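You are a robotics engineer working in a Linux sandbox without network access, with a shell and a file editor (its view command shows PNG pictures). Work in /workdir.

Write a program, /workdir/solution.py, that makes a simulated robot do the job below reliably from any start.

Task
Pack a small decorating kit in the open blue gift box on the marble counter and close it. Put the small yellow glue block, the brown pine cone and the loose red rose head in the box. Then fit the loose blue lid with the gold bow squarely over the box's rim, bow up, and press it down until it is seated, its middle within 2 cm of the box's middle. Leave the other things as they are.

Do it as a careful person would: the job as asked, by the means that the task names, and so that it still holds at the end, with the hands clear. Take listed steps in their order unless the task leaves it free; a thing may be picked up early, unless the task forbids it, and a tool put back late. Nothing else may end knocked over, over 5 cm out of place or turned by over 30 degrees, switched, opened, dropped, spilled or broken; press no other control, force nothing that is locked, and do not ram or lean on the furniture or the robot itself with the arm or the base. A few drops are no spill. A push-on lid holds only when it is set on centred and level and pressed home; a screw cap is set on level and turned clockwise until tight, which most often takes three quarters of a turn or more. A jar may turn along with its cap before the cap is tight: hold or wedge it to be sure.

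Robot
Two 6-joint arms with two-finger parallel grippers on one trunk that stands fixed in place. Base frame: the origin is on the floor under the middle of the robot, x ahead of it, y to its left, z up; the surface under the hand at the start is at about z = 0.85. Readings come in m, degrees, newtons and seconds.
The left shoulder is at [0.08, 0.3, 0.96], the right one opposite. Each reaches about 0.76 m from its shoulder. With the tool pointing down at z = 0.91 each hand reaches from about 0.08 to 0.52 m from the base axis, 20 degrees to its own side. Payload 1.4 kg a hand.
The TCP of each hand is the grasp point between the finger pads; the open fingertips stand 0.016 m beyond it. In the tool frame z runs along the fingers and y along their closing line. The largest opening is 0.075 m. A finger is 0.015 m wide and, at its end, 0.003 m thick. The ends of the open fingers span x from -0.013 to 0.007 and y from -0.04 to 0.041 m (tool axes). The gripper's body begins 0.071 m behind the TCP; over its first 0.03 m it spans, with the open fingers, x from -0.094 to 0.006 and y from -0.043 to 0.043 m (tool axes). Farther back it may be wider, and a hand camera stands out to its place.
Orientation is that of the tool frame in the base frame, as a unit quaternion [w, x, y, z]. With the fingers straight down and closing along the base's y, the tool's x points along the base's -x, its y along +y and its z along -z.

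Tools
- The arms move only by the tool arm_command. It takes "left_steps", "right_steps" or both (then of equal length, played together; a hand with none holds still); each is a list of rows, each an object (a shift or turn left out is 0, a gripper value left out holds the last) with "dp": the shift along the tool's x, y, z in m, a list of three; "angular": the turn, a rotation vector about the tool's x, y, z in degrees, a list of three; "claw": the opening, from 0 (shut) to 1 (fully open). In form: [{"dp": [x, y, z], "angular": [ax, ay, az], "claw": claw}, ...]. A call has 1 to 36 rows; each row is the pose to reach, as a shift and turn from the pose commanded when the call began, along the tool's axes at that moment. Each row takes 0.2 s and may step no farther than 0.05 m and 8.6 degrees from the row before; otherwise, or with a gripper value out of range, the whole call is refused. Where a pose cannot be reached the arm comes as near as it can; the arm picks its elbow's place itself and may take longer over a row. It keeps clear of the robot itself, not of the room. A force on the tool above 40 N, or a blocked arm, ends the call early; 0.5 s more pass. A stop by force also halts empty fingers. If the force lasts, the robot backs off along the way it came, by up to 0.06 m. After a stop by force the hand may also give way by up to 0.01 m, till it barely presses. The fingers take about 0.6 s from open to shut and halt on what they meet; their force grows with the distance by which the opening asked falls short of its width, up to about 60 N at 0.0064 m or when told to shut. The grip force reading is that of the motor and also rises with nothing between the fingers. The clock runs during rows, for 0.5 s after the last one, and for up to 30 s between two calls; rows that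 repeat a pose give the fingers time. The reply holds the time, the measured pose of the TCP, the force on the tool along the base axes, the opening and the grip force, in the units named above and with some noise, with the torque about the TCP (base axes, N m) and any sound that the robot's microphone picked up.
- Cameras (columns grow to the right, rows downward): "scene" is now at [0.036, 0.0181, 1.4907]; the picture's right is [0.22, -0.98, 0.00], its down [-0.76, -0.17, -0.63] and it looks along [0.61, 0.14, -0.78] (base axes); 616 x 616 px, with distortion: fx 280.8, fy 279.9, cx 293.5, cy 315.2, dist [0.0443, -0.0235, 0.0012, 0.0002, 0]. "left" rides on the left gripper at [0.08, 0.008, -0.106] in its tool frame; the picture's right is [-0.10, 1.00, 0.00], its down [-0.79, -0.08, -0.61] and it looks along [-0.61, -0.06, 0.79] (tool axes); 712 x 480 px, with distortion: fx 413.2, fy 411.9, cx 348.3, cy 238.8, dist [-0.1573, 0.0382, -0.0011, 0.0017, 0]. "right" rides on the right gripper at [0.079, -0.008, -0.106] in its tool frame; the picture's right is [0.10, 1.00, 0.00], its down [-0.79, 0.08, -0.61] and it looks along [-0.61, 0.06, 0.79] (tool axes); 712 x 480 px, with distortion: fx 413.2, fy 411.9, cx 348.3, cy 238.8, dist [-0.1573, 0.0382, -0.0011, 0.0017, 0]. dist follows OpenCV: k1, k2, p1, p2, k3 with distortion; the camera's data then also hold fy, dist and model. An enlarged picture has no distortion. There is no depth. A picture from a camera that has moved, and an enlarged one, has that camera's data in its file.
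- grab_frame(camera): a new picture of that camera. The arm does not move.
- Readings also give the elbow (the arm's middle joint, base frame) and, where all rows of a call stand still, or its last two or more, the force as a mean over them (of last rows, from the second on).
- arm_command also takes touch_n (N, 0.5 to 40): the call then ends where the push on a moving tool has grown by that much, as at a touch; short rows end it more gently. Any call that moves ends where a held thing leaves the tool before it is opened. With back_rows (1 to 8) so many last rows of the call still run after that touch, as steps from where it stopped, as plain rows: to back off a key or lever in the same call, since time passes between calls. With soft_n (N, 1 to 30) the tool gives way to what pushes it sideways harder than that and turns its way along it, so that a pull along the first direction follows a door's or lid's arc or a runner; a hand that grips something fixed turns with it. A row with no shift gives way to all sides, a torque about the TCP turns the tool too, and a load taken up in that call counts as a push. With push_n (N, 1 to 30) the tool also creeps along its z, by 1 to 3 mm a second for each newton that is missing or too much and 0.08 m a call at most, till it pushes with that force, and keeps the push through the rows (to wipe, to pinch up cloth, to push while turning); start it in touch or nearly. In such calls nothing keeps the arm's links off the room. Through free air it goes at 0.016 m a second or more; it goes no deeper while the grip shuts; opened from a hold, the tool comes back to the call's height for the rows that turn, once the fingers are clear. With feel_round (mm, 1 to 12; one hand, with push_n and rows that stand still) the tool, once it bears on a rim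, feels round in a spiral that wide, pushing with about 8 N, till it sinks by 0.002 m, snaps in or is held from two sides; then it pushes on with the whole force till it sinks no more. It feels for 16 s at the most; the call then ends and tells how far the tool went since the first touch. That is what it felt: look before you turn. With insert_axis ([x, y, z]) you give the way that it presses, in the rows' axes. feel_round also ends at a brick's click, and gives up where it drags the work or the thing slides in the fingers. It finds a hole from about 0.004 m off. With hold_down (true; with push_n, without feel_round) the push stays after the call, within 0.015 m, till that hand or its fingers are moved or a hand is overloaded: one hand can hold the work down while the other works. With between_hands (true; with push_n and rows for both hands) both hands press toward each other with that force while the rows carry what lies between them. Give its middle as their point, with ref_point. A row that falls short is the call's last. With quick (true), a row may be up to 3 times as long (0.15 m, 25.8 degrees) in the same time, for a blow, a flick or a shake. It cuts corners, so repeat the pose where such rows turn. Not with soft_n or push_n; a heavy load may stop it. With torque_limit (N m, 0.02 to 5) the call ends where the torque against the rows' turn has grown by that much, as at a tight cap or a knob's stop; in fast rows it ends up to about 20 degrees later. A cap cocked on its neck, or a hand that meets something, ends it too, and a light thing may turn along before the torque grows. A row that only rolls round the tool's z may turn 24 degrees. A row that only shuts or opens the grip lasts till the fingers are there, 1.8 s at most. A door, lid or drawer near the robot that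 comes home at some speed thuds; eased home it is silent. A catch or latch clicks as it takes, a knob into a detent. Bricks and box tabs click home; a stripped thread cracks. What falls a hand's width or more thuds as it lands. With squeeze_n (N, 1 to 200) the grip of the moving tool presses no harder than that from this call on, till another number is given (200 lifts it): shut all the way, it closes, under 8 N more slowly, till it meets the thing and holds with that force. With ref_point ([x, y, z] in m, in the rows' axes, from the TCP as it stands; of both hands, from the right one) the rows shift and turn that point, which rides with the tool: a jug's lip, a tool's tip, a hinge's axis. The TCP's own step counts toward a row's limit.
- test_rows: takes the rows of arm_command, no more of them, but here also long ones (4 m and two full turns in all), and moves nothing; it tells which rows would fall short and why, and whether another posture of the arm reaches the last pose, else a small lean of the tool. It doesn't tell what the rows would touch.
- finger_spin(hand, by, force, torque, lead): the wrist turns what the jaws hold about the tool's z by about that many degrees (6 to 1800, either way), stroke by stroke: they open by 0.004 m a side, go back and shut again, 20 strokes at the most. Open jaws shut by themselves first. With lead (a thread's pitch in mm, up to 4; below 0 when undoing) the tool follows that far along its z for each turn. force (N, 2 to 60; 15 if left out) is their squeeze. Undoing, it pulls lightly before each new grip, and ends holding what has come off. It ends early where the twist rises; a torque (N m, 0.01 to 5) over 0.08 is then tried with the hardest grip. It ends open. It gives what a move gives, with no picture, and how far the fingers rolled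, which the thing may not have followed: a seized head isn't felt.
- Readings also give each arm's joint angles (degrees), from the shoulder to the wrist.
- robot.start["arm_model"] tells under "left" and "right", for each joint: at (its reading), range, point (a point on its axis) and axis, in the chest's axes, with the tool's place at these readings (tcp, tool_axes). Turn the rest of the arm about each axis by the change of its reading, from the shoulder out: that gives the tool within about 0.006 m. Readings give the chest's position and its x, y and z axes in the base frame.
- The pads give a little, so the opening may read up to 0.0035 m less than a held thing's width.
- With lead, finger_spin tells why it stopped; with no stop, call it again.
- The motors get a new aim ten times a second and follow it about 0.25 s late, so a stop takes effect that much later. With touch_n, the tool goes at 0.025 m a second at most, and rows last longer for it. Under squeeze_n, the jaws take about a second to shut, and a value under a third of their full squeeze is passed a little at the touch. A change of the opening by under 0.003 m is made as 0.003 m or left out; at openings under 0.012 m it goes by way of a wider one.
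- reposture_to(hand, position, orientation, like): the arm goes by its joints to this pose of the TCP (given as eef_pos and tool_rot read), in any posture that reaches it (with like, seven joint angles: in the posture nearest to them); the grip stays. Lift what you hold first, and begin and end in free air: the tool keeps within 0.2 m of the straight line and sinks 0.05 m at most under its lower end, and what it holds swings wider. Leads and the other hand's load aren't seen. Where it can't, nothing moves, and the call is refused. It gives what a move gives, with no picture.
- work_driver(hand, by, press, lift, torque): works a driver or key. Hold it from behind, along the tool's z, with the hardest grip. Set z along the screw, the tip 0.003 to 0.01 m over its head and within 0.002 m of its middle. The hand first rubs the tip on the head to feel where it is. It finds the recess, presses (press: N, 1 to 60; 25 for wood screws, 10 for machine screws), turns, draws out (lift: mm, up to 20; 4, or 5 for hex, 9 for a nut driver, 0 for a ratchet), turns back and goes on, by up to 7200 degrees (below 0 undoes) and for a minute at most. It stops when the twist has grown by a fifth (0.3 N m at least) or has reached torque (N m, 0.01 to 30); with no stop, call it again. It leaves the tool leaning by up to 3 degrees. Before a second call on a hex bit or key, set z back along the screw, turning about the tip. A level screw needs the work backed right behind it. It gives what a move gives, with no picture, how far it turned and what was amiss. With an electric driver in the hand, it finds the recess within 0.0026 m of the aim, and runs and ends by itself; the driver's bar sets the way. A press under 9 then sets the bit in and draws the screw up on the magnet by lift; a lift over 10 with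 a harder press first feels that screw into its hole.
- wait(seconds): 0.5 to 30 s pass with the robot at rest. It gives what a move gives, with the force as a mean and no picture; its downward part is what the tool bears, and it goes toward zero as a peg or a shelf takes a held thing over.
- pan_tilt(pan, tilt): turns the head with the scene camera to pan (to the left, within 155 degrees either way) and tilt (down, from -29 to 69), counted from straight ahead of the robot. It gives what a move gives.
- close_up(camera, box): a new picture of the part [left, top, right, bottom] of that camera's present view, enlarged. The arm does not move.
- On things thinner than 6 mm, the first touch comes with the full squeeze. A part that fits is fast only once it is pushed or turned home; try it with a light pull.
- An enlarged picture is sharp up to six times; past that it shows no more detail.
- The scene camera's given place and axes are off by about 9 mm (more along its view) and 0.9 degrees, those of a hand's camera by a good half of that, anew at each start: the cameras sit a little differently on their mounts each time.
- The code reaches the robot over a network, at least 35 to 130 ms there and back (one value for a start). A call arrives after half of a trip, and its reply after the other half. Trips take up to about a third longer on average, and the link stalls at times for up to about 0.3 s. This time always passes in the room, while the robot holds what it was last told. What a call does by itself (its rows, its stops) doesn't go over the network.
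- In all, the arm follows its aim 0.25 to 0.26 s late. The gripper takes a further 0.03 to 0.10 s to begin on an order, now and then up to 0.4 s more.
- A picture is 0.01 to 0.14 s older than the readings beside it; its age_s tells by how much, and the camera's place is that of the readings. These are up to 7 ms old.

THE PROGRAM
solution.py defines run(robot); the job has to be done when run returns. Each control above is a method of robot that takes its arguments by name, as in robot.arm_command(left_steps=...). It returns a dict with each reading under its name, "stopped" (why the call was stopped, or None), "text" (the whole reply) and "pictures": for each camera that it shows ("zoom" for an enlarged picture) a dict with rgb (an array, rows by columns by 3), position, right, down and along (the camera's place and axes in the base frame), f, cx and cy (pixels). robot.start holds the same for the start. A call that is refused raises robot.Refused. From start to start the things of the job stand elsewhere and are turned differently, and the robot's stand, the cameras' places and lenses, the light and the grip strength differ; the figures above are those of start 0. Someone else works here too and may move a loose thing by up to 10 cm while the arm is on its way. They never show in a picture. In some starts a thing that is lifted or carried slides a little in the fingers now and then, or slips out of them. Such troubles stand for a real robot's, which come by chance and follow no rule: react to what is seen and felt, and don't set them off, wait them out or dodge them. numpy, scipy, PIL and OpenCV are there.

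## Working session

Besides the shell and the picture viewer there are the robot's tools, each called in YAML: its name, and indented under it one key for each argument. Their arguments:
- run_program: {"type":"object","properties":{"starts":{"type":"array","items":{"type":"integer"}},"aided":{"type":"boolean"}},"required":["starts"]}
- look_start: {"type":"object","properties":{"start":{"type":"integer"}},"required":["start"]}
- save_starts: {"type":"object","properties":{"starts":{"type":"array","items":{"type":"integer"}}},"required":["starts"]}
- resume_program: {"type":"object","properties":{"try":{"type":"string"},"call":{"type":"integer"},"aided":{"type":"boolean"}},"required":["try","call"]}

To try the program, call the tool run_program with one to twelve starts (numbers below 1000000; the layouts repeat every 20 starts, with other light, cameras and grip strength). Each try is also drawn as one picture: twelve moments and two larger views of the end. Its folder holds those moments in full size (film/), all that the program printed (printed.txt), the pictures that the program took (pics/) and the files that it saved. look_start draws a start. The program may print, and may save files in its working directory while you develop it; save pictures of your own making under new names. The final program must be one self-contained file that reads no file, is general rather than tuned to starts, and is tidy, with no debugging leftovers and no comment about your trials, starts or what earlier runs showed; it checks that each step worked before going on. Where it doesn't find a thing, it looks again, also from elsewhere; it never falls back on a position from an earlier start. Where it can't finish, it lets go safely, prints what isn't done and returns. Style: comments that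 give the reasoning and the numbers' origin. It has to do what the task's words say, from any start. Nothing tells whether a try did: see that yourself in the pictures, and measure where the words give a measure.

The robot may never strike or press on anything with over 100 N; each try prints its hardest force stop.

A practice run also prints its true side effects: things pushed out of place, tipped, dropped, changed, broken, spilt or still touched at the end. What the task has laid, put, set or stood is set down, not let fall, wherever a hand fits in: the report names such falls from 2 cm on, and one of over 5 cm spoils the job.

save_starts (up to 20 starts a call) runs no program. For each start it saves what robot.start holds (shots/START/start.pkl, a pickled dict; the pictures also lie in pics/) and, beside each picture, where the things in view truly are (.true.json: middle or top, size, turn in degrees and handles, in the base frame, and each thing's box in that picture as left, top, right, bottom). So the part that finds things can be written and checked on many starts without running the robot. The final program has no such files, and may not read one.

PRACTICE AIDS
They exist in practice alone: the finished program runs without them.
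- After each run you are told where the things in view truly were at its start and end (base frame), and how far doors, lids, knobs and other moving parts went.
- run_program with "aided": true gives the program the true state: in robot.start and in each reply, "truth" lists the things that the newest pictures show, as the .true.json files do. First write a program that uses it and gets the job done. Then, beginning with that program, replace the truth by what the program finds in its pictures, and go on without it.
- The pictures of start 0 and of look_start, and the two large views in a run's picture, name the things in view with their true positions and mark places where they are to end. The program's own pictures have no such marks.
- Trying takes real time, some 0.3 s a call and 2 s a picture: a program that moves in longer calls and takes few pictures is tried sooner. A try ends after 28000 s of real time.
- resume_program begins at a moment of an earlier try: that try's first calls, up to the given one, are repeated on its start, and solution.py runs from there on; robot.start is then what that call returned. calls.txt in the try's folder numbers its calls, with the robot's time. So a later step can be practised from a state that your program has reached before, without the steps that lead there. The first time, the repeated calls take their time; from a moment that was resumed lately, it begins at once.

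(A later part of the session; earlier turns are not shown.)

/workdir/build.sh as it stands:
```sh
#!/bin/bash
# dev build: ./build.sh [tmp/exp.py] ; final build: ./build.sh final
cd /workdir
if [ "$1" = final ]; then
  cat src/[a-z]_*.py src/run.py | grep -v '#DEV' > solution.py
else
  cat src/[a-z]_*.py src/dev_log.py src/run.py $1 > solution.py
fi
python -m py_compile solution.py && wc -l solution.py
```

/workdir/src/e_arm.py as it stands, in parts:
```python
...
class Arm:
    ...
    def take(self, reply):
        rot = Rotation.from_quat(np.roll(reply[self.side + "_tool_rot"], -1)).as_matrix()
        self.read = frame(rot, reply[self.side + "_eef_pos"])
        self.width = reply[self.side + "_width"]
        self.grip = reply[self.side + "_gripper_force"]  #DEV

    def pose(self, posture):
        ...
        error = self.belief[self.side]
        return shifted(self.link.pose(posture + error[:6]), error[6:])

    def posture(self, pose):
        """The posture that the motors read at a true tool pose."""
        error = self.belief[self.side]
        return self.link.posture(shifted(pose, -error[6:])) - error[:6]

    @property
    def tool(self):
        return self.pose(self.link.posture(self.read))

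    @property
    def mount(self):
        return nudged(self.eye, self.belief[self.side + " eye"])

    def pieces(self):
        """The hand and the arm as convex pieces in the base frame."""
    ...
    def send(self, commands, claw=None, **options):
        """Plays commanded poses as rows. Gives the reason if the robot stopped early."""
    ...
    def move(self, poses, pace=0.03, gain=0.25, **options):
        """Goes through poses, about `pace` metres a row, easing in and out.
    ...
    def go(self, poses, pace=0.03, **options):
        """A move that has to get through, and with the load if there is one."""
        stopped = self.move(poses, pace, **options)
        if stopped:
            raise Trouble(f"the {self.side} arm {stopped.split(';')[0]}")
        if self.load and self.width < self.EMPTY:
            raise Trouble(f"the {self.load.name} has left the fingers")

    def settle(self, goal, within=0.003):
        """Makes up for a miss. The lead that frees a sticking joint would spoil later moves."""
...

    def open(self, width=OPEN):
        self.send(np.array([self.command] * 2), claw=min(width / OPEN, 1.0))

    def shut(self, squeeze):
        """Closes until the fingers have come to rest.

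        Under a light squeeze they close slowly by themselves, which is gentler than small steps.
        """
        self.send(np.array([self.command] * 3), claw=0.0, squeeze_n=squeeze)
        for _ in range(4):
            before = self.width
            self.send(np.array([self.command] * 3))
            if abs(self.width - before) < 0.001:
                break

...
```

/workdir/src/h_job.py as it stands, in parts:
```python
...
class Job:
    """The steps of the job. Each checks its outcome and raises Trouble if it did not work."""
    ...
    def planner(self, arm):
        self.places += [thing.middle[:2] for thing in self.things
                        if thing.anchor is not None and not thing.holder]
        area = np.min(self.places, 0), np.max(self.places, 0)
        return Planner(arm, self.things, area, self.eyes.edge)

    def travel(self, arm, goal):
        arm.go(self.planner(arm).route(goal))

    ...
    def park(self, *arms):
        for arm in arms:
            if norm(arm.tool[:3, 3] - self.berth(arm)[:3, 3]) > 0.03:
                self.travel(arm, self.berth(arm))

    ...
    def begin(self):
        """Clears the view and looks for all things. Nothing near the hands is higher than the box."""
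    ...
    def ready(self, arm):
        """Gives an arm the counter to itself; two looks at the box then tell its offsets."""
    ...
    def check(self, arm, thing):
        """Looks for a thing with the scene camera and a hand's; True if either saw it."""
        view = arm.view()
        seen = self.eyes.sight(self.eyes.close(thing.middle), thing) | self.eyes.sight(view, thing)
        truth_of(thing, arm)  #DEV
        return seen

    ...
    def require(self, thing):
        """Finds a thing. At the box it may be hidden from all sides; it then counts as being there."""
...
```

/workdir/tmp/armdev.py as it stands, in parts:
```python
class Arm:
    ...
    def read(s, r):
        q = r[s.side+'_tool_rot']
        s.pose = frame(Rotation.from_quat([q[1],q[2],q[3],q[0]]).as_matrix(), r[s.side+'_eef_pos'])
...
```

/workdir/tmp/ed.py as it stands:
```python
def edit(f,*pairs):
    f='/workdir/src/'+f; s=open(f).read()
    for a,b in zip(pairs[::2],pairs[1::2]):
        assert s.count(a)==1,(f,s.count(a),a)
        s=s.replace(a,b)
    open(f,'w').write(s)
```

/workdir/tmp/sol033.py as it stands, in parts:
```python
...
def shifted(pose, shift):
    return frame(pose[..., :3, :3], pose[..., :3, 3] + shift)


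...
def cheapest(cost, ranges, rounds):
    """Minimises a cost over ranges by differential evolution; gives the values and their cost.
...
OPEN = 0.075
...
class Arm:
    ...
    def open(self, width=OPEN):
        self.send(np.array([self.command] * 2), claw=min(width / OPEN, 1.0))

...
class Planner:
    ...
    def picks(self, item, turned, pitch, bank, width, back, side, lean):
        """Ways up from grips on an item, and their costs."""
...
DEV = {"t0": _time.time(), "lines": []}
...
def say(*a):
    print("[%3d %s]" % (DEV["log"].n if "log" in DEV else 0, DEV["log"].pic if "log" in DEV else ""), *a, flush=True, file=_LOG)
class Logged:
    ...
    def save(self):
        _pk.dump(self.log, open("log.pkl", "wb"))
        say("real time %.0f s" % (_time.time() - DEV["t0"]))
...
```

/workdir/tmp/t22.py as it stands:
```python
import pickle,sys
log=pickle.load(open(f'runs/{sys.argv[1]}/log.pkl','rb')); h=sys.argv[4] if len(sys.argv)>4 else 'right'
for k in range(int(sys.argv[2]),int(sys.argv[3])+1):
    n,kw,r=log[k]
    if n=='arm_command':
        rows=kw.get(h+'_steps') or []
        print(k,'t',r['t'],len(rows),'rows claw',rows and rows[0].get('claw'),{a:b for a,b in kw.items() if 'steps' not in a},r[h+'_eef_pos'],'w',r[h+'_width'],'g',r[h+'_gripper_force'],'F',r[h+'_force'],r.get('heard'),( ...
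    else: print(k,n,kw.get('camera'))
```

```bash
cd /workdir; python tmp/t22.py 020_start32 88 102 right | cut -c1-130; for r in 021 022 023 024 025 026 027 028 029 030; do echo "== $r $(cat runs/${r}_start32/printed.txt | head -3 | cut -c1-250)"; diff <(tail -25 runs/${r}_start32/solution.py) /dev/null | grep -A14 "def run" | cut -c3-150 | grep -v "^$\|def run\|Logged\|save" | head -8; done 2>&1 | head -90; ls runs/033_start46; cat runs/033_start46/calls.txt | sed -n 134,147p | cut -c1-200
```

```text
88 grab_frame right
89 close_up scene
90 t 230.5 12 rows claw 0.9680354206448901 {} [0.5642, -0.2082, 0.9126] w 0.072 g 0.1 F [-4.8, -1.5, 0.0] None 
91 grab_frame right
92 close_up scene
93 t 233.4 10 rows claw None {} [0.5888, -0.2059, 0.8698] w 0.072 g 0.1 F [-5.9, -0.9, 0.0] None 
94 t 236.2 2 rows claw 0.5466666666666667 {'squeeze_n': 2.0} [0.5929, -0.2061, 0.8713] w 0.0409 g 0.1 F [-3.9, -0.8, -1.1] None 
95 t 237.2 2 rows claw 0.5053333333333334 {'squeeze_n': 2.0} [0.5929, -0.2062, 0.8713] w 0.037 g 0.1 F [-5.3, -0.8, -0.2] None 
96 t 238.2 2 rows claw 0.4640000000000001 {'squeeze_n': 2.0} [0.5929, -0.2063, 0.8712] w 0.034 g 0.7 F [-4.8, -0.6, 0.3] None 
97 t 240.0 2 rows claw 0.42266666666666675 {'squeeze_n': 2.0} [0.5931, -0.2061, 0.8715] w 0.0313 g 0.9 F [0.2, 0.2, 0.5] None stop
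98 t 244.2 15 rows claw None {} [0.595, -0.2062, 0.9966] w 0.0313 g 0.9 F [-6.5, -0.8, -3.2] None 
99 grab_frame right
100 close_up scene
101 t 253.1 14 rows claw None {} [0.5613, 0.0153, 1.0043] w 0.0313 g 0.6 F [-2.3, -2.5, -1.5] None 
102 grab_frame right
== 021 
    pass
== 022 
    pass
== 023 
    pass
== 024 [0.5925, -0.2066, 0.8716] 0.0409 0.1 [-4.8, -0.7, -0.4]
    robot.grab_frame(camera="right")
    robot.close_up(camera="scene", box=[330,240,410,320])
    r=robot.arm_command(right_steps=[{"claw":41/75},{}],squeeze_n=2.0)
    print(r["right_eef_pos"],r["right_width"],r["right_gripper_force"],r["right_force"])
    robot.grab_frame(camera="right")
    robot.close_up(camera="scene", box=[330,240,410,320])
== 025 236.2 [0.5929, -0.2061, 0.8713] 0.0409 0.0 [-4.6, -0.9, 0.2] None
237.2 [0.5929, -0.2062, 0.8713] 0.037 0.0 [-4.8, -1.4, 0.1] None
238.7 [0.5929, -0.2062, 0.8712] 0.0349 0.5 [-4.5, -1.6, -0.4] None
    for w in (41,37.9,34.8,31.7):
        r=robot.arm_command(right_steps=[{"claw":w/75},{}],squeeze_n=2.0)
        print(r["t"],r["right_eef_pos"],r["right_width"],r["right_gripper_force"],r["right_force"],r["stopped"])
    robot.grab_frame(camera="right")
== 026 3.8 [0.5929, -0.2062, 0.8713] 0.0313 6.7 
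4.6 [0.5929, -0.2062, 0.8713] 0.0304 2.8 
5.4 [0.593, -0.2062, 0.8713] 0.0304 2.8 
    t=robot.start["t"]
    for k in range(6):
        r=robot.arm_command(right_steps=[{"claw":0.0}],squeeze_n=1.0)
        print(round(r["t"]-t,1),r["right_eef_pos"],r["right_width"],r["right_gripper_force"],(r["stopped"] or "")[:20])
    robot.grab_frame(camera="right")
== 027 37.0:37.0/0.2 36.5:37.0/0.1 36.0:36.0/0.0 35.5:35.1/0.4 35.0:35.1/0.2 34.5:34.3/0.5S 34.0:32.3/0.9 33.5:33.4/1.0S 33.0:33.1/0.1S 32.5:32.4/1.2S 32.0:30.7/1.9S 31.5:29.0/4.2S 20.299999999999983
0.0319 0.9
    t=robot.start["t"]; out=[]
    robot.arm_command(right_steps=[{"claw":42/75}],squeeze_n=200)
    for k in range(30):
        w=37-0.5*k
        r=robot.arm_command(right_steps=[{"claw":(w+4)/75},{},{"claw":w/75},{}])
        out.append("%.1f:%.1f/%.1f%s"%(w,r["right_width"]*1000,r["right_gripper_force"],"S" if r["stopped"] else ""))
        if r["right_gripper_force"]>2.5: break
    print(*out, r["t"]-t)
== 028 38.0:37.9/0.0 37.5:37.9/0.0 37.0:37.0/0.0 36.5:37.0/0.0 36.0:36.0/0.0 35.5:35.1/0.2 35.0:35.1/0.1 34.5:34.3/0.9 34.0:32.4/2.2S 18.400000000000006
0.0323 1.1
    t=robot.start["t"]; out=[]
    robot.arm_command(right_steps=[{"claw":46/75}],squeeze_n=200)
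    for k in range(30):
        w=38-0.5*k
        robot.arm_command(right_steps=[{"claw":(w+8)/75}])
        r=robot.arm_command(right_steps=[{"claw":w/75}])
        out.append("%.1f:%.1f/%.1f%s"%(w,r["right_width"]*1000,r["right_gripper_force"],"S" if r["stopped"] else ""))
        if r["right_gripper_force"]>1.5: break
== 029 33.1/1.2>33.1/1.0 33.4/1.1>33.3/1.1 33.6/0.9>33.4/0.7 34.7/0.6>30.3/3.4 35.2/0.6>31.2/2.5 31.2/4.8>30.7/2.3 33.9/0.8>33.9/1.1 34.9/0.8>30.7/3.1 33.6/9.2>32.1/1.7 35.2/0.5>34.3/0.8 34.5/0.9>34.5/0.9 34.7/0.7>34.7/0.8 31.6/4.6>31.3/2.7 35.4/0.9>30.7/3.
    out=[]
    for k in range(14):
        robot.arm_command(right_steps=[{"claw":(42+0.7*k)/75}],squeeze_n=200)
        r=robot.arm_command(right_steps=[{"claw":0.0}],squeeze_n=1.0)
        q=robot.wait(seconds=1.5)
        out.append("%.1f/%.1f%s>%.1f/%.1f"%(r["right_width"]*1000,r["right_gripper_force"],"S" if r["stopped"] else "",q["right_width"]*1000,q["righ
    print(*out)
== 030 1.6s:33.1/1.2>33.1/1.1 1.6s:34.3/0.0>29.8/3.2 1.8s:34.0/0.4>34.0/1.0 1.8s:34.0/1.5>34.0/0.6 2.0s:33.3/1.2>33.3/1.0 1.8s:33.4/1.1>33.4/0.6 2.0s:34.7/0.3>28.6/6.2 2.8s:26.2/2.5>26.0/1.6 2.6s:27.1/1.1>27.1/0.3 2.5s:26.6/1.7>26.4/0.7 2.8s:24.6/0.6>24.4/0
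    out=[]
    for k in range(14):
        a=robot.arm_command(right_steps=[{"claw":(48+0.7*k)/75}],squeeze_n=200)
        r=robot.arm_command(right_steps=[{"claw":26/75}],squeeze_n=1.0)
        q=robot.wait(seconds=1.5)
        out.append("%.1fs:%.1f/%.1f%s>%.1f/%.1f"%(r["t"]-a["t"],r["right_width"]*1000,r["right_gripper_force"],"S" if r["stopped"] else "",q["right_
    print(*out)
calls.txt
film
film.png
log.pkl
log.txt
pics
printed.txt
solution.py
134 392.1 s arm_command
135 393.3 s arm_command
136 397.6 s arm_command
137 397.7 s grab_frame
138 397.8 s close_up
139 406.5 s arm_command
140 406.6 s grab_frame
141 406.7 s close_up
142 409.5 s arm_command
143 411.7 s arm_command
144 413.3 s arm_command
145 415.8 s arm_command
146 417.9 s arm_command
147 418.0 s close_up
```

```bash
cd /workdir; python - <<'E'
import pickle
log=pickle.load(open('runs/033_start46/log.pkl','rb'))
for k in (137,138): print(log[k][0],[x for x in log[k][2]], log[k][2]['text'][:300])
print(log[145][2]['text'][:900])
E
cat runs/025_start32/printed.txt runs/030_start32/printed.txt | cut -c1-420
```

```text
grab_frame ['stopped', 'text', 'taken', 'truth', 'pictures'] taken
close_up ['stopped', 'text', '5.42 times; it has an f, cx and cy of its own', 'truth', 'pictures'] 5.42 times; it has an f, cx and cy of its own
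t: 415.8
left_eef_pos: [0.2894, 0.4578, 1.0634]
left_tool_rot: [0.305, -0.277, 0.906, 0.095]
left_force: [0.9, 0.2, 0.2]
left_ft_torque: [0.0, -0.04, -0.02]
left_width: 0.075
left_gripper_force: 0.0
left_joint angles: [-34.6, -20.6, 0.0, 107.2, 56.2, 89.8, -0.5]
left_elbow: [0.0, 0.2591, 1.207]
right_eef_pos: [0.4378, 0.1396, 0.8927]
right_tool_rot: [0.126, 0.185, 0.958, 0.177]
right_force: [-2.7, -2.3, 0.1]
right_ft_torque: [0.08, -0.02, 0.06]
right_width: 0.0257
right_gripper_force: 13.7
right_joint angles: [45.5, 56.4, 0.0, 44.5, 54.0, 90.8, 67.2]
right_elbow: [0.2281, -0.129, 1.106]
right joints allow a turn about the tool's z of: [50.0, -30.0]
chest position: [0.0, -0.0001, 0.96]
chest axes: [[1.0, 0.0, 0.0], [0.0, 1.0, 0.0], [0.0, 0.0, 1.0]]
head pan, tilt: [0.1, 50.0]
236.2 [0.5929, -0.2061, 0.8713] 0.0409 0.0 [-4.6, -0.9, 0.2] None
237.2 [0.5929, -0.2062, 0.8713] 0.037 0.0 [-4.8, -1.4, 0.1] None
238.7 [0.5929, -0.2062, 0.8712] 0.0349 0.5 [-4.5, -1.6, -0.4] None
240.4 [0.5932, -0.2059, 0.8718] 0.0321 0.6 [-0.2, 0.6, -0.4] stopped in row 2 (right hand): the held thing left the tool; the commanded pose is now the measured one
1.6s:33.1/1.2>33.1/1.1 1.6s:34.3/0.0>29.8/3.2 1.8s:34.0/0.4>34.0/1.0 1.8s:34.0/1.5>34.0/0.6 2.0s:33.3/1.2>33.3/1.0 1.8s:33.4/1.1>33.4/0.6 2.0s:34.7/0.3>28.6/6.2 2.8s:26.2/2.5>26.0/1.6 2.6s:27.1/1.1>27.1/0.3 2.5s:26.6/1.7>26.4/0.7 2.8s:24.6/0.6>24.4/0.8 2.4s:25.6/0.1>25.6/0.3 2.6s:25.6/0.3>25.6/0.2 2.6s:25.6/0.3>25.6/0.1
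```

```bash
cd /workdir; cat > solution.py <<'E'
def run(robot):
    t=[robot.start["t"]]
    def f(r):
        s="%.1fs %.1f/%.1f%s"%(r["t"]-t[0],r["right_width"]*1000,r["right_gripper_force"],"S" if r["stopped"] else ""); t[0]=r["t"]; return s
    for sq in (1.0,4.0):
        for floor in (37,35,34,33,32,31):
            f(robot.arm_command(right_steps=[{"claw":44/75}]))
            r=robot.arm_command(right_steps=[{"claw":floor/75}],squeeze_n=sq)
            o=[f(r)]+[f(robot.wait(seconds=0.7)) for _ in range(3)]
            print(sq,floor,*o,sep=" | ")
E
```

```text
(no output)
```

resume_program:
  try: "033_start46"
  call: 133

```text
start 46: the program ran to its end; ended at 463 s after 60 calls; force stops 0; side effects: rose head is still touched; picture: runs/034_start46/film.png
truly, at the start (base frame, m): glue block middle [0.54, -0.125, 0.861], turned -68.0 degrees; gift box middle [0.457, 0.101, 0.898], turned -119.0 degrees; pine cone middle [0.58, -0.192, 0.878], turned -79.0 degrees; rose head middle [0.397, -0.078, 0.867], turned -38.0 degrees; box lid middle [0.568, 0.289, 0.876], turned 176.0 degrees; fern bunch middle [0.52, -0.532, 0.894], turned -90.0 degrees; rose petal middle [0.622, 0.503, 0.852], turned -100.0 degrees; fallen leaf middle [0.639, 0.107, 0.852], turned -90.0 degrees; fallen leaf middle [0.69, 0.085, 0.852], turned -40.0 degrees; tape dispenser middle [0.804, 0.278, 0.893], turned -86.0 degrees; blue tape dispenser roll middle [0.806, 0.255, 0.921], turned to -0.0 degrees (shut 0.0, open 360.0); fallen leaf middle [0.691, -0.009, 0.852], turned 60.0 degrees; rose petal middle [0.763, 0.066, 0.851], turned -30.0 degrees
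truly, at the end (base frame, m): glue block middle [0.48, 0.119, 0.865], turned -32.0 degrees; gift box middle [0.457, 0.101, 0.898], turned -119.0 degrees; pine cone middle [0.451, 0.072, 0.868], turned -127.0 degrees; rose head middle [0.399, -0.083, 0.867], turned -42.0 degrees; box lid middle [0.568, 0.289, 0.876], turned 176.0 degrees; fallen leaf middle [0.691, -0.009, 0.852], turned 60.0 degrees; fallen leaf middle [0.639, 0.107, 0.852], turned -90.0 degrees; fallen leaf middle [0.69, 0.085, 0.852], turned -40.0 degrees; rose petal middle [0.622, 0.503, 0.852], turned -100.0 degrees
truly, parts that move: blue tape dispenser roll turns from 0 (shut) to 360 (open) degrees: -0 at the start, -0 to -0 on the way, -0 at the end; blue small tape dispenser roll turns from 0 (shut) to 360 (open) degrees: -0 at the start, -0 to -0 on the way, -0 at the end
1.0 | 37 | 1.0s 34.8/0.1 | 1.3s 34.8/0.2 | 1.3s 34.8/0.0 | 1.3s 37.6/0.0
1.0 | 35 | 1.0s 34.8/0.1 | 1.3s 34.8/0.1 | 1.3s 34.8/0.1 | 1.3s 34.8/0.2
1.0 | 34 | 1.2s 33.9/0.5 | 1.3s 33.9/0.5 | 1.3s 33.9/0.4 | 1.3s 33.9/0.6
1.0 | 33 | 1.2s 33.9/0.7 | 1.3s 33.0/0.1 | 1.3s 33.0/0.1 | 1.3s 33.0/0.5
1.0 | 32 | 1.2s 32.3/1.5 | 1.3s 32.1/0.8 | 1.3s 32.1/0.3 | 1.3s 32.1/0.6
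1.0 | 31 | 1.4s 31.7/1.0 | 1.3s 31.5/1.5 | 1.3s 31.5/1.3 | 1.3s 31.5/1.0
4.0 | 37 | 1.0s 35.4/0.2 | 1.3s 35.4/0.2 | 1.3s 35.4/0.2 | 1.3s 35.4/0.1
4.0 | 35 | 1.0s 35.4/0.0 | 1.3s 35.4/0.1 | 1.3s 35.4/0.1 | 1.3s 35.4/0.1
4.0 | 34 | 1.2s 32.8/1.1 | 1.3s 32.6/0.6 | 1.3s 32.6/1.1 | 1.3s 32.6/0.4
4.0 | 33 | 1.2s 33.7/0.2 | 1.3s 33.7/0.2 | 1.3s 33.7/0.0 | 1.3s 33.7/0.0
4.0 | 32 | 1.4s 31.0/1.5 | 1.3s 30.8/1.5 | 1.3s 30.8/1.5 | 1.3s 30.8/2.4
4.0 | 31 | 1.4s 31.2/1.6 | 1.3s 31.0/2.0 | 1.3s 31.0/1.0 | 1.3s 31.0/0.9
```

```bash
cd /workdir
python - <<'E'
exec(open('/workdir/tmp/ed.py').read())
edit('e_arm.py','''        self.grip = reply[self.side + "_gripper_force"]  #DEV
''','''        self.grip = reply[self.side + "_gripper_force"]
''','''    def shut(self, squeeze):
        """Closes until the fingers have come to rest.

        Under a light squeeze they close slowly by themselves, which is gentler than small steps.
        """
''','''    def shut(self, squeeze):
        """Closes until the fingers have come to rest."""
''','''    @property
    def held(self):''','''    def feel(self):
        """The grip force at rest, as a mean: one reading has about 0.3 N of noise."""
        forces = []
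        for _ in range(3):
            self.take(self.robot.wait(seconds=0.5))
            forces.append(self.grip)
        return np.mean(forces)

    def pinch(self, squeeze):
        """Grips a soft thing with at least half of a light squeeze, and keeps that opening.

        Fingers that are told to shut snap on by 4 to 7 mm whenever their load shifts, and a short
        step comes at full speed. So they close slowly from 9 mm wider, each time to a narrower
        opening: by as much as would give the squeeze on the stiffest side, at 1 N a millimetre.
        """
        width = 0.042
        while width > self.EMPTY:
            self.open(width + 0.009)
            self.open(width, squeeze_n=squeeze)
            force = self.feel()
            say("  pinch", round(width * 1000, 1), round(self.width * 1000, 1), round(force, 1))  #DEV
            if force > squeeze / 2:
                break
            width = min(self.width, width + 0.001) - 0.001 * (squeeze - force)
        self.open(self.width)

    @property
    def held(self):''','''    def open(self, width=OPEN):
        self.send(np.array([self.command] * 2), claw=min(width / OPEN, 1.0))
''','''    def open(self, width=OPEN, **options):
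        self.send(np.array([self.command] * 2), claw=min(width / OPEN, 1.0), **options)
''')
E
cat > tmp/rose_test2.py <<'E'

def run(robot):
    robot = Logged(robot); job = Job(robot); job.begin()
    arm, item = job.right, job.items[2]; job.ready(arm); out = []
    st = lambda: "%.0f/%.1f" % (arm.width * 1000, arm.feel())
    for n in range(4):
      try:
        job.park(*job.arms) if n and not job.check(arm, item) else None
        job.require(item); pl = job.planner(arm); want = [0, 0.7, -0.7, 0.3][n]
        ranges = [(-1.9, 1.9), (-0.3, 0.95), (-item.bank, item.bank), (0.052, OPEN)] + pl.WAY_RANGES
        best, c = cheapest(lambda *v: pl.picks(item, *v)[1] + 10 * (v[0] - want) ** 2 + 20 * (v[2] - [0, .2, -.2, 0][n]) ** 2, ranges, 30)
        way = pl.picks(item, *best[:, None])[0][0]; planned = item.pose
        job.travel(arm, way[-1]); job.check(arm, item)
        arm.go(shifted(way, (item.pose - planned)[:3, 3])[:2:-1], 0.015, claw=best[3] / OPEN); job.check(arm, item)
        way = shifted(way, (item.pose - planned)[:3, 3])
        arm.go(way[2::-1], 0.01); arm.settle(way[0])
        for k in range(2):
            arm.pinch(2.6); s = st()
            a = arm.move(np.r_[way[1:2], shifted(way[1:2], [0, 0.02, 0]), way[1:2]], 0.02, gain=0); s += ">" + st() + "S" * bool(a)
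            a = arm.move(way[0], 0.01, gain=0); s += ">" + st() + "S" * bool(a)
            out.append(s); arm.open(best[3])
        arm.go(way[1:], 0.015); arm.open()
      except Trouble as e: out.append(str(e)[:30])
    print(*out, sep="  "); robot.save()
E
./build.sh tmp/rose_test2.py
```

```text
2000 solution.py
```

run_program:
  starts: [27,32,46,4]
  aided: true

```text
start 27: the program ran to its end; ended at 463 s after 371 calls; force stops 0; side effects: rose head broken; picture: runs/035_start27/film.png
truly, at the start (base frame, m): glue block middle [0.426, -0.257, 0.861], turned 108.0 degrees; gift box middle [0.513, 0.001, 0.898], turned -15.0 degrees; pine cone middle [0.463, -0.16, 0.878], turned 138.0 degrees; rose head middle [0.559, -0.213, 0.867], turned -25.0 degrees; box lid middle [0.607, 0.201, 0.876], turned -98.0 degrees; fallen leaf middle [0.689, 0.057, 0.852], turned -90.0 degrees; fern bunch middle [0.57, -0.582, 0.894], turned -90.0 degrees; fallen leaf middle [0.74, 0.035, 0.852], turned -40.0 degrees
truly, at the end (base frame, m): glue block middle [0.426, -0.257, 0.861], turned 108.0 degrees; gift box middle [0.513, 0.001, 0.898], turned -15.0 degrees; pine cone middle [0.463, -0.16, 0.878], turned 138.0 degrees; rose head middle [0.558, -0.248, 0.863], turned -49.0 degrees; box lid middle [0.607, 0.201, 0.876], turned -98.0 degrees; fallen leaf middle [0.741, -0.059, 0.852], turned 60.0 degrees; fern bunch middle [0.57, -0.582, 0.894], turned -90.0 degrees; fallen leaf middle [0.689, 0.057, 0.852], turned -90.0 degrees; fallen leaf middle [0.74, 0.035, 0.852], turned -40.0 degrees; rose petal middle [0.813, 0.016, 0.851], turned -30.0 degrees; rose petal middle [0.672, 0.453, 0.852], turned -100.0 degrees
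32/2.1>32/1.9>32/2.0  30/1.1>30/1.1>30/1.0  34/1.2>34/1.4>34/1.5  33/2.2>33/1.4>33/2.3  31/1.7>31/1.7>31/1.6  31/1.7>31/1.8>31/2.3  33/2.1>33/2.6>33/2.4  32/2.4>32/2.4>32/2.7

start 32: the program ran to its end; ended at 411 s after 314 calls; force stops 0; side effects: rose head broken; picture: runs/035_start32/film.png
truly, at the start (base frame, m): glue block middle [0.583, -0.135, 0.861], turned -83.0 degrees; gift box middle [0.541, 0.027, 0.898], turned -57.0 degrees; pine cone middle [0.665, -0.242, 0.878], turned -101.0 degrees; rose head middle [0.599, -0.206, 0.867], turned 170.0 degrees; box lid middle [0.635, 0.279, 0.876], turned -54.0 degrees; fern bunch middle [0.62, -0.582, 0.894], turned -90.0 degrees; fallen leaf middle [0.739, 0.057, 0.852], turned -90.0 degrees
truly, at the end (base frame, m): glue block middle [0.583, -0.135, 0.861], turned -83.0 degrees; gift box middle [0.541, 0.027, 0.898], turned -57.0 degrees; pine cone middle [0.665, -0.242, 0.878], turned -101.0 degrees; rose head middle [0.614, -0.19, 0.868], turned 99.0 degrees; box lid middle [0.635, 0.279, 0.876], turned -54.0 degrees; fallen leaf middle [0.791, -0.059, 0.852], turned 60.0 degrees; fallen leaf middle [0.739, 0.057, 0.852], turned -90.0 degrees; fern bunch middle [0.62, -0.582, 0.894], turned -90.0 degrees; fallen leaf middle [0.79, 0.035, 0.852], turned -40.0 degrees; rose petal middle [0.466, -0.613, 0.851], turned 110.0 degrees; rose petal middle [0.863, 0.016, 0.851], turned -30.0 degrees
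truly, parts that move: blue small tape dispenser roll turns from 0 (shut) to 360 (open) degrees: -0 at the start, -0 to -0 on the way, -0 at the end
31/3.1>31/3.4>31/3.3  36/0.9>36/0.6>36/1.0  34/3.1>34/3.3>34/3.4  34/1.3>34/1.7>34/1.4  39/1.6>39/1.5>39/1.7  39/1.4>39/1.8>39/1.6  31/1.2>31/1.3>31/1.5  27/4.3>27/3.9>27/3.7

start 46: the program ran to its end; ended at 394 s after 306 calls; force stops 0; side effects: none; picture: runs/035_start46/film.png
truly, at the start (base frame, m): glue block middle [0.54, -0.125, 0.861], turned -68.0 degrees; gift box middle [0.457, 0.101, 0.898], turned -119.0 degrees; pine cone middle [0.58, -0.192, 0.878], turned -79.0 degrees; rose head middle [0.397, -0.078, 0.867], turned -38.0 degrees; box lid middle [0.568, 0.289, 0.876], turned 176.0 degrees; fern bunch middle [0.52, -0.532, 0.894], turned -90.0 degrees; rose petal middle [0.622, 0.503, 0.852], turned -100.0 degrees; fallen leaf middle [0.639, 0.107, 0.852], turned -90.0 degrees; fallen leaf middle [0.69, 0.085, 0.852], turned -40.0 degrees; tape dispenser middle [0.804, 0.278, 0.893], turned -86.0 degrees; blue tape dispenser roll middle [0.806, 0.255, 0.921], turned to -0.0 degrees (shut 0.0, open 360.0); fallen leaf middle [0.691, -0.009, 0.852], turned 60.0 degrees; rose petal middle [0.763, 0.066, 0.851], turned -30.0 degrees
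truly, at the end (base frame, m): glue block middle [0.54, -0.125, 0.861], turned -68.0 degrees; gift box middle [0.457, 0.101, 0.898], turned -119.0 degrees; pine cone middle [0.58, -0.192, 0.878], turned -79.0 degrees; rose head middle [0.408, -0.088, 0.867], turned -40.0 degrees; box lid middle [0.568, 0.289, 0.876], turned 176.0 degrees; fallen leaf middle [0.691, -0.009, 0.852], turned 60.0 degrees; fallen leaf middle [0.639, 0.107, 0.852], turned -90.0 degrees; fallen leaf middle [0.69, 0.085, 0.852], turned -40.0 degrees; rose petal middle [0.622, 0.503, 0.852], turned -100.0 degrees
truly, parts that move: blue tape dispenser roll turns from 0 (shut) to 360 (open) degrees: -0 at the start, -0 to -0 on the way, -0 at the end
33/1.5>33/1.4>33/1.6  33/1.3>33/1.2>33/1.2  32/3.6>32/3.3>32/2.9  32/3.5>32/3.6>32/3.4  36/2.7>36/2.8>36/2.4  38/1.2>38/0.9>38/1.2  35/1.9>35/1.7>35/1.7  34/2.7>34/2.9>34/2.5

start 4: the program ran to its end; ended at 462 s after 360 calls; force stops 0; side effects: rose head broken; picture: runs/035_start4/film.png
truly, at the start (base frame, m): glue block middle [0.418, -0.082, 0.861], turned -52.0 degrees; gift box middle [0.482, 0.073, 0.898], turned 36.0 degrees; pine cone middle [0.539, -0.125, 0.878], turned 107.0 degrees; rose head middle [0.607, -0.204, 0.867], turned 18.0 degrees; box lid middle [0.48, 0.363, 0.876], turned -116.0 degrees; fern bunch middle [0.57, -0.532, 0.894], turned -90.0 degrees; dye pail middle [0.529, -0.687, 0.925], turned -90.0 degrees; rose petal middle [0.672, 0.503, 0.852], turned -100.0 degrees; fallen leaf middle [0.689, 0.107, 0.852], turned -90.0 degrees
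truly, at the end (base frame, m): glue block middle [0.418, -0.082, 0.861], turned -52.0 degrees; gift box middle [0.513, -0.005, 0.899], turned 37.0 degrees; pine cone middle [0.539, -0.125, 0.878], turned 107.0 degrees; rose head middle [0.618, -0.192, 0.867], turned 31.0 degrees; box lid middle [0.48, 0.363, 0.876], turned -116.0 degrees; fallen leaf middle [0.741, -0.009, 0.852], turned 60.0 degrees; fern bunch middle [0.57, -0.532, 0.894], turned -90.0 degrees; fallen leaf middle [0.689, 0.107, 0.852], turned -90.0 degrees; fallen leaf middle [0.74, 0.085, 0.852], turned -40.0 degrees; rose petal middle [0.813, 0.066, 0.851], turned -30.0 degrees; rose petal middle [0.672, 0.503, 0.852], turned -100.0 degrees
truly, parts that move: blue small tape dispenser roll turns from 0 (shut) to 360 (open) degrees: -0 at the start, -0 to -0 on the way, -0 at the end
28/1.6>28/1.6>28/1.6  29/1.1>29/1.0>29/1.8  32/1.8>32/1.9>32/1.9  33/1.3>33/1.4>33/1.2  32/3.2>32/3.0>32/3.3  30/3.0>30/3.0>30/3.0  30/1.6>30/1.2>30/1.8  28/1.6>28/1.7>28/1.9
```

```bash
cd /workdir && wc -l src/*.py && grep -h pinch runs/035_*/log.txt | head -80
```

```text
  186 src/a_head.py
  115 src/b_kin.py
  194 src/c_things.py
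  227 src/d_vis.py
   50 src/dev_log.py
  219 src/e_arm.py
  333 src/f_plan.py
  228 src/g_eyes.py
  409 src/h_job.py
   15 src/run.py
 1976 total
[ 34 sz]   pinch 42.0 41.0 0.1
[ 39 sz]   pinch 38.5 37.3 1.1
[ 44 sz]   pinch 35.8 35.6 1.0
[ 49 sz]   pinch 34.0 34.3 0.9
[ 54 sz]   pinch 32.6 31.6 2.2
[ 72 sz]   pinch 42.0 40.5 0.1
[ 77 sz]   pinch 38.0 37.5 0.1
[ 82 sz]   pinch 35.0 34.6 0.7
[ 87 sz]   pinch 32.7 32.9 0.0
[ 92 sz]   pinch 30.3 30.2 1.5
[123 sz]   pinch 42.0 41.3 0.3
[128 sz]   pinch 39.0 39.2 0.1
[133 sz]   pinch 36.7 36.2 0.4
[138 sz]   pinch 34.0 33.8 1.3
[156 sz]   pinch 42.0 41.6 0.1
[161 sz]   pinch 39.1 38.9 0.0
[166 sz]   pinch 36.3 35.9 0.6
[171 sz]   pinch 33.9 34.0 1.2
[176 sz]   pinch 32.6 32.9 2.2
[206 sz]   pinch 42.0 40.5 0.2
[211 sz]   pinch 38.1 38.6 0.1
[216 sz]   pinch 36.1 35.6 0.4
[221 sz]   pinch 33.4 33.8 0.6
[226 sz]   pinch 31.8 31.3 1.7
[244 sz]   pinch 42.0 40.5 0.1
[249 sz]   pinch 38.0 38.3 0.0
[254 sz]   pinch 35.7 35.4 0.1
[259 sz]   pinch 32.9 32.7 0.8
[264 sz]   pinch 30.9 31.3 1.6
[298 sz]   pinch 42.0 41.8 1.2
[303 sz]   pinch 40.4 40.8 0.2
[308 sz]   pinch 38.4 38.1 0.1
[313 sz]   pinch 35.6 35.9 0.8
[318 sz]   pinch 34.1 34.3 1.2
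[323 sz]   pinch 32.9 32.7 2.1
[341 sz]   pinch 42.0 41.3 0.1
[346 sz]   pinch 38.8 38.1 0.1
[351 sz]   pinch 35.6 34.6 1.1
[356 sz]   pinch 33.1 32.1 2.5
[ 35 sz]   pinch 42.0 42.0 0.0
[ 40 sz]   pinch 39.4 37.9 0.0
[ 45 sz]   pinch 35.3 34.3 1.0
[ 50 sz]   pinch 32.7 31.2 3.5
[ 68 sz]   pinch 42.0 40.2 0.1
[ 73 sz]   pinch 37.7 36.4 1.3
[103 sz]   pinch 42.0 40.9 0.0
[108 sz]   pinch 38.3 37.0 0.8
[113 sz]   pinch 35.2 34.0 3.4
[131 sz]   pinch 42.0 40.4 0.4
[136 sz]   pinch 38.2 37.6 0.9
[141 sz]   pinch 35.9 35.8 0.8
[146 sz]   pinch 34.0 34.3 1.6
[176 sz]   pinch 42.0 41.8 0.7
[181 sz]   pinch 39.9 39.3 1.6
[199 sz]   pinch 42.0 41.8 1.0
[204 sz]   pinch 40.2 39.3 1.7
[236 sz]   pinch 42.0 43.0 0.1
[241 sz]   pinch 40.5 40.0 0.1
[246 sz]   pinch 37.5 37.0 0.1
[251 sz]   pinch 34.5 34.0 0.4
[256 sz]   pinch 31.8 31.3 1.5
[274 sz]   pinch 42.0 40.4 0.1
[279 sz]   pinch 37.9 37.4 0.1
[284 sz]   pinch 34.9 35.5 0.0
[289 sz]   pinch 32.9 31.8 1.0
[294 sz]   pinch 30.2 30.1 0.6
[299 sz]   pinch 28.1 26.6 4.4
[ 34 sz]   pinch 42.0 40.9 0.1
[ 39 sz]   pinch 38.4 37.1 0.0
[ 44 sz]   pinch 34.5 33.1 0.1
[ 49 sz]   pinch 30.6 31.3 0.1
[ 54 sz]   pinch 28.8 28.4 1.8
[ 72 sz]   pinch 42.0 42.9 0.1
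[ 77 sz]   pinch 40.4 38.9 0.1
[ 82 sz]   pinch 36.4 36.0 0.1
[ 87 sz]   pinch 33.5 31.9 0.1
[ 92 sz]   pinch 29.4 29.3 1.5
[123 sz]   pinch 42.0 42.6 0.0
[128 sz]   pinch 40.0 38.6 0.0
[133 sz]   pinch 36.0 34.8 0.7
```

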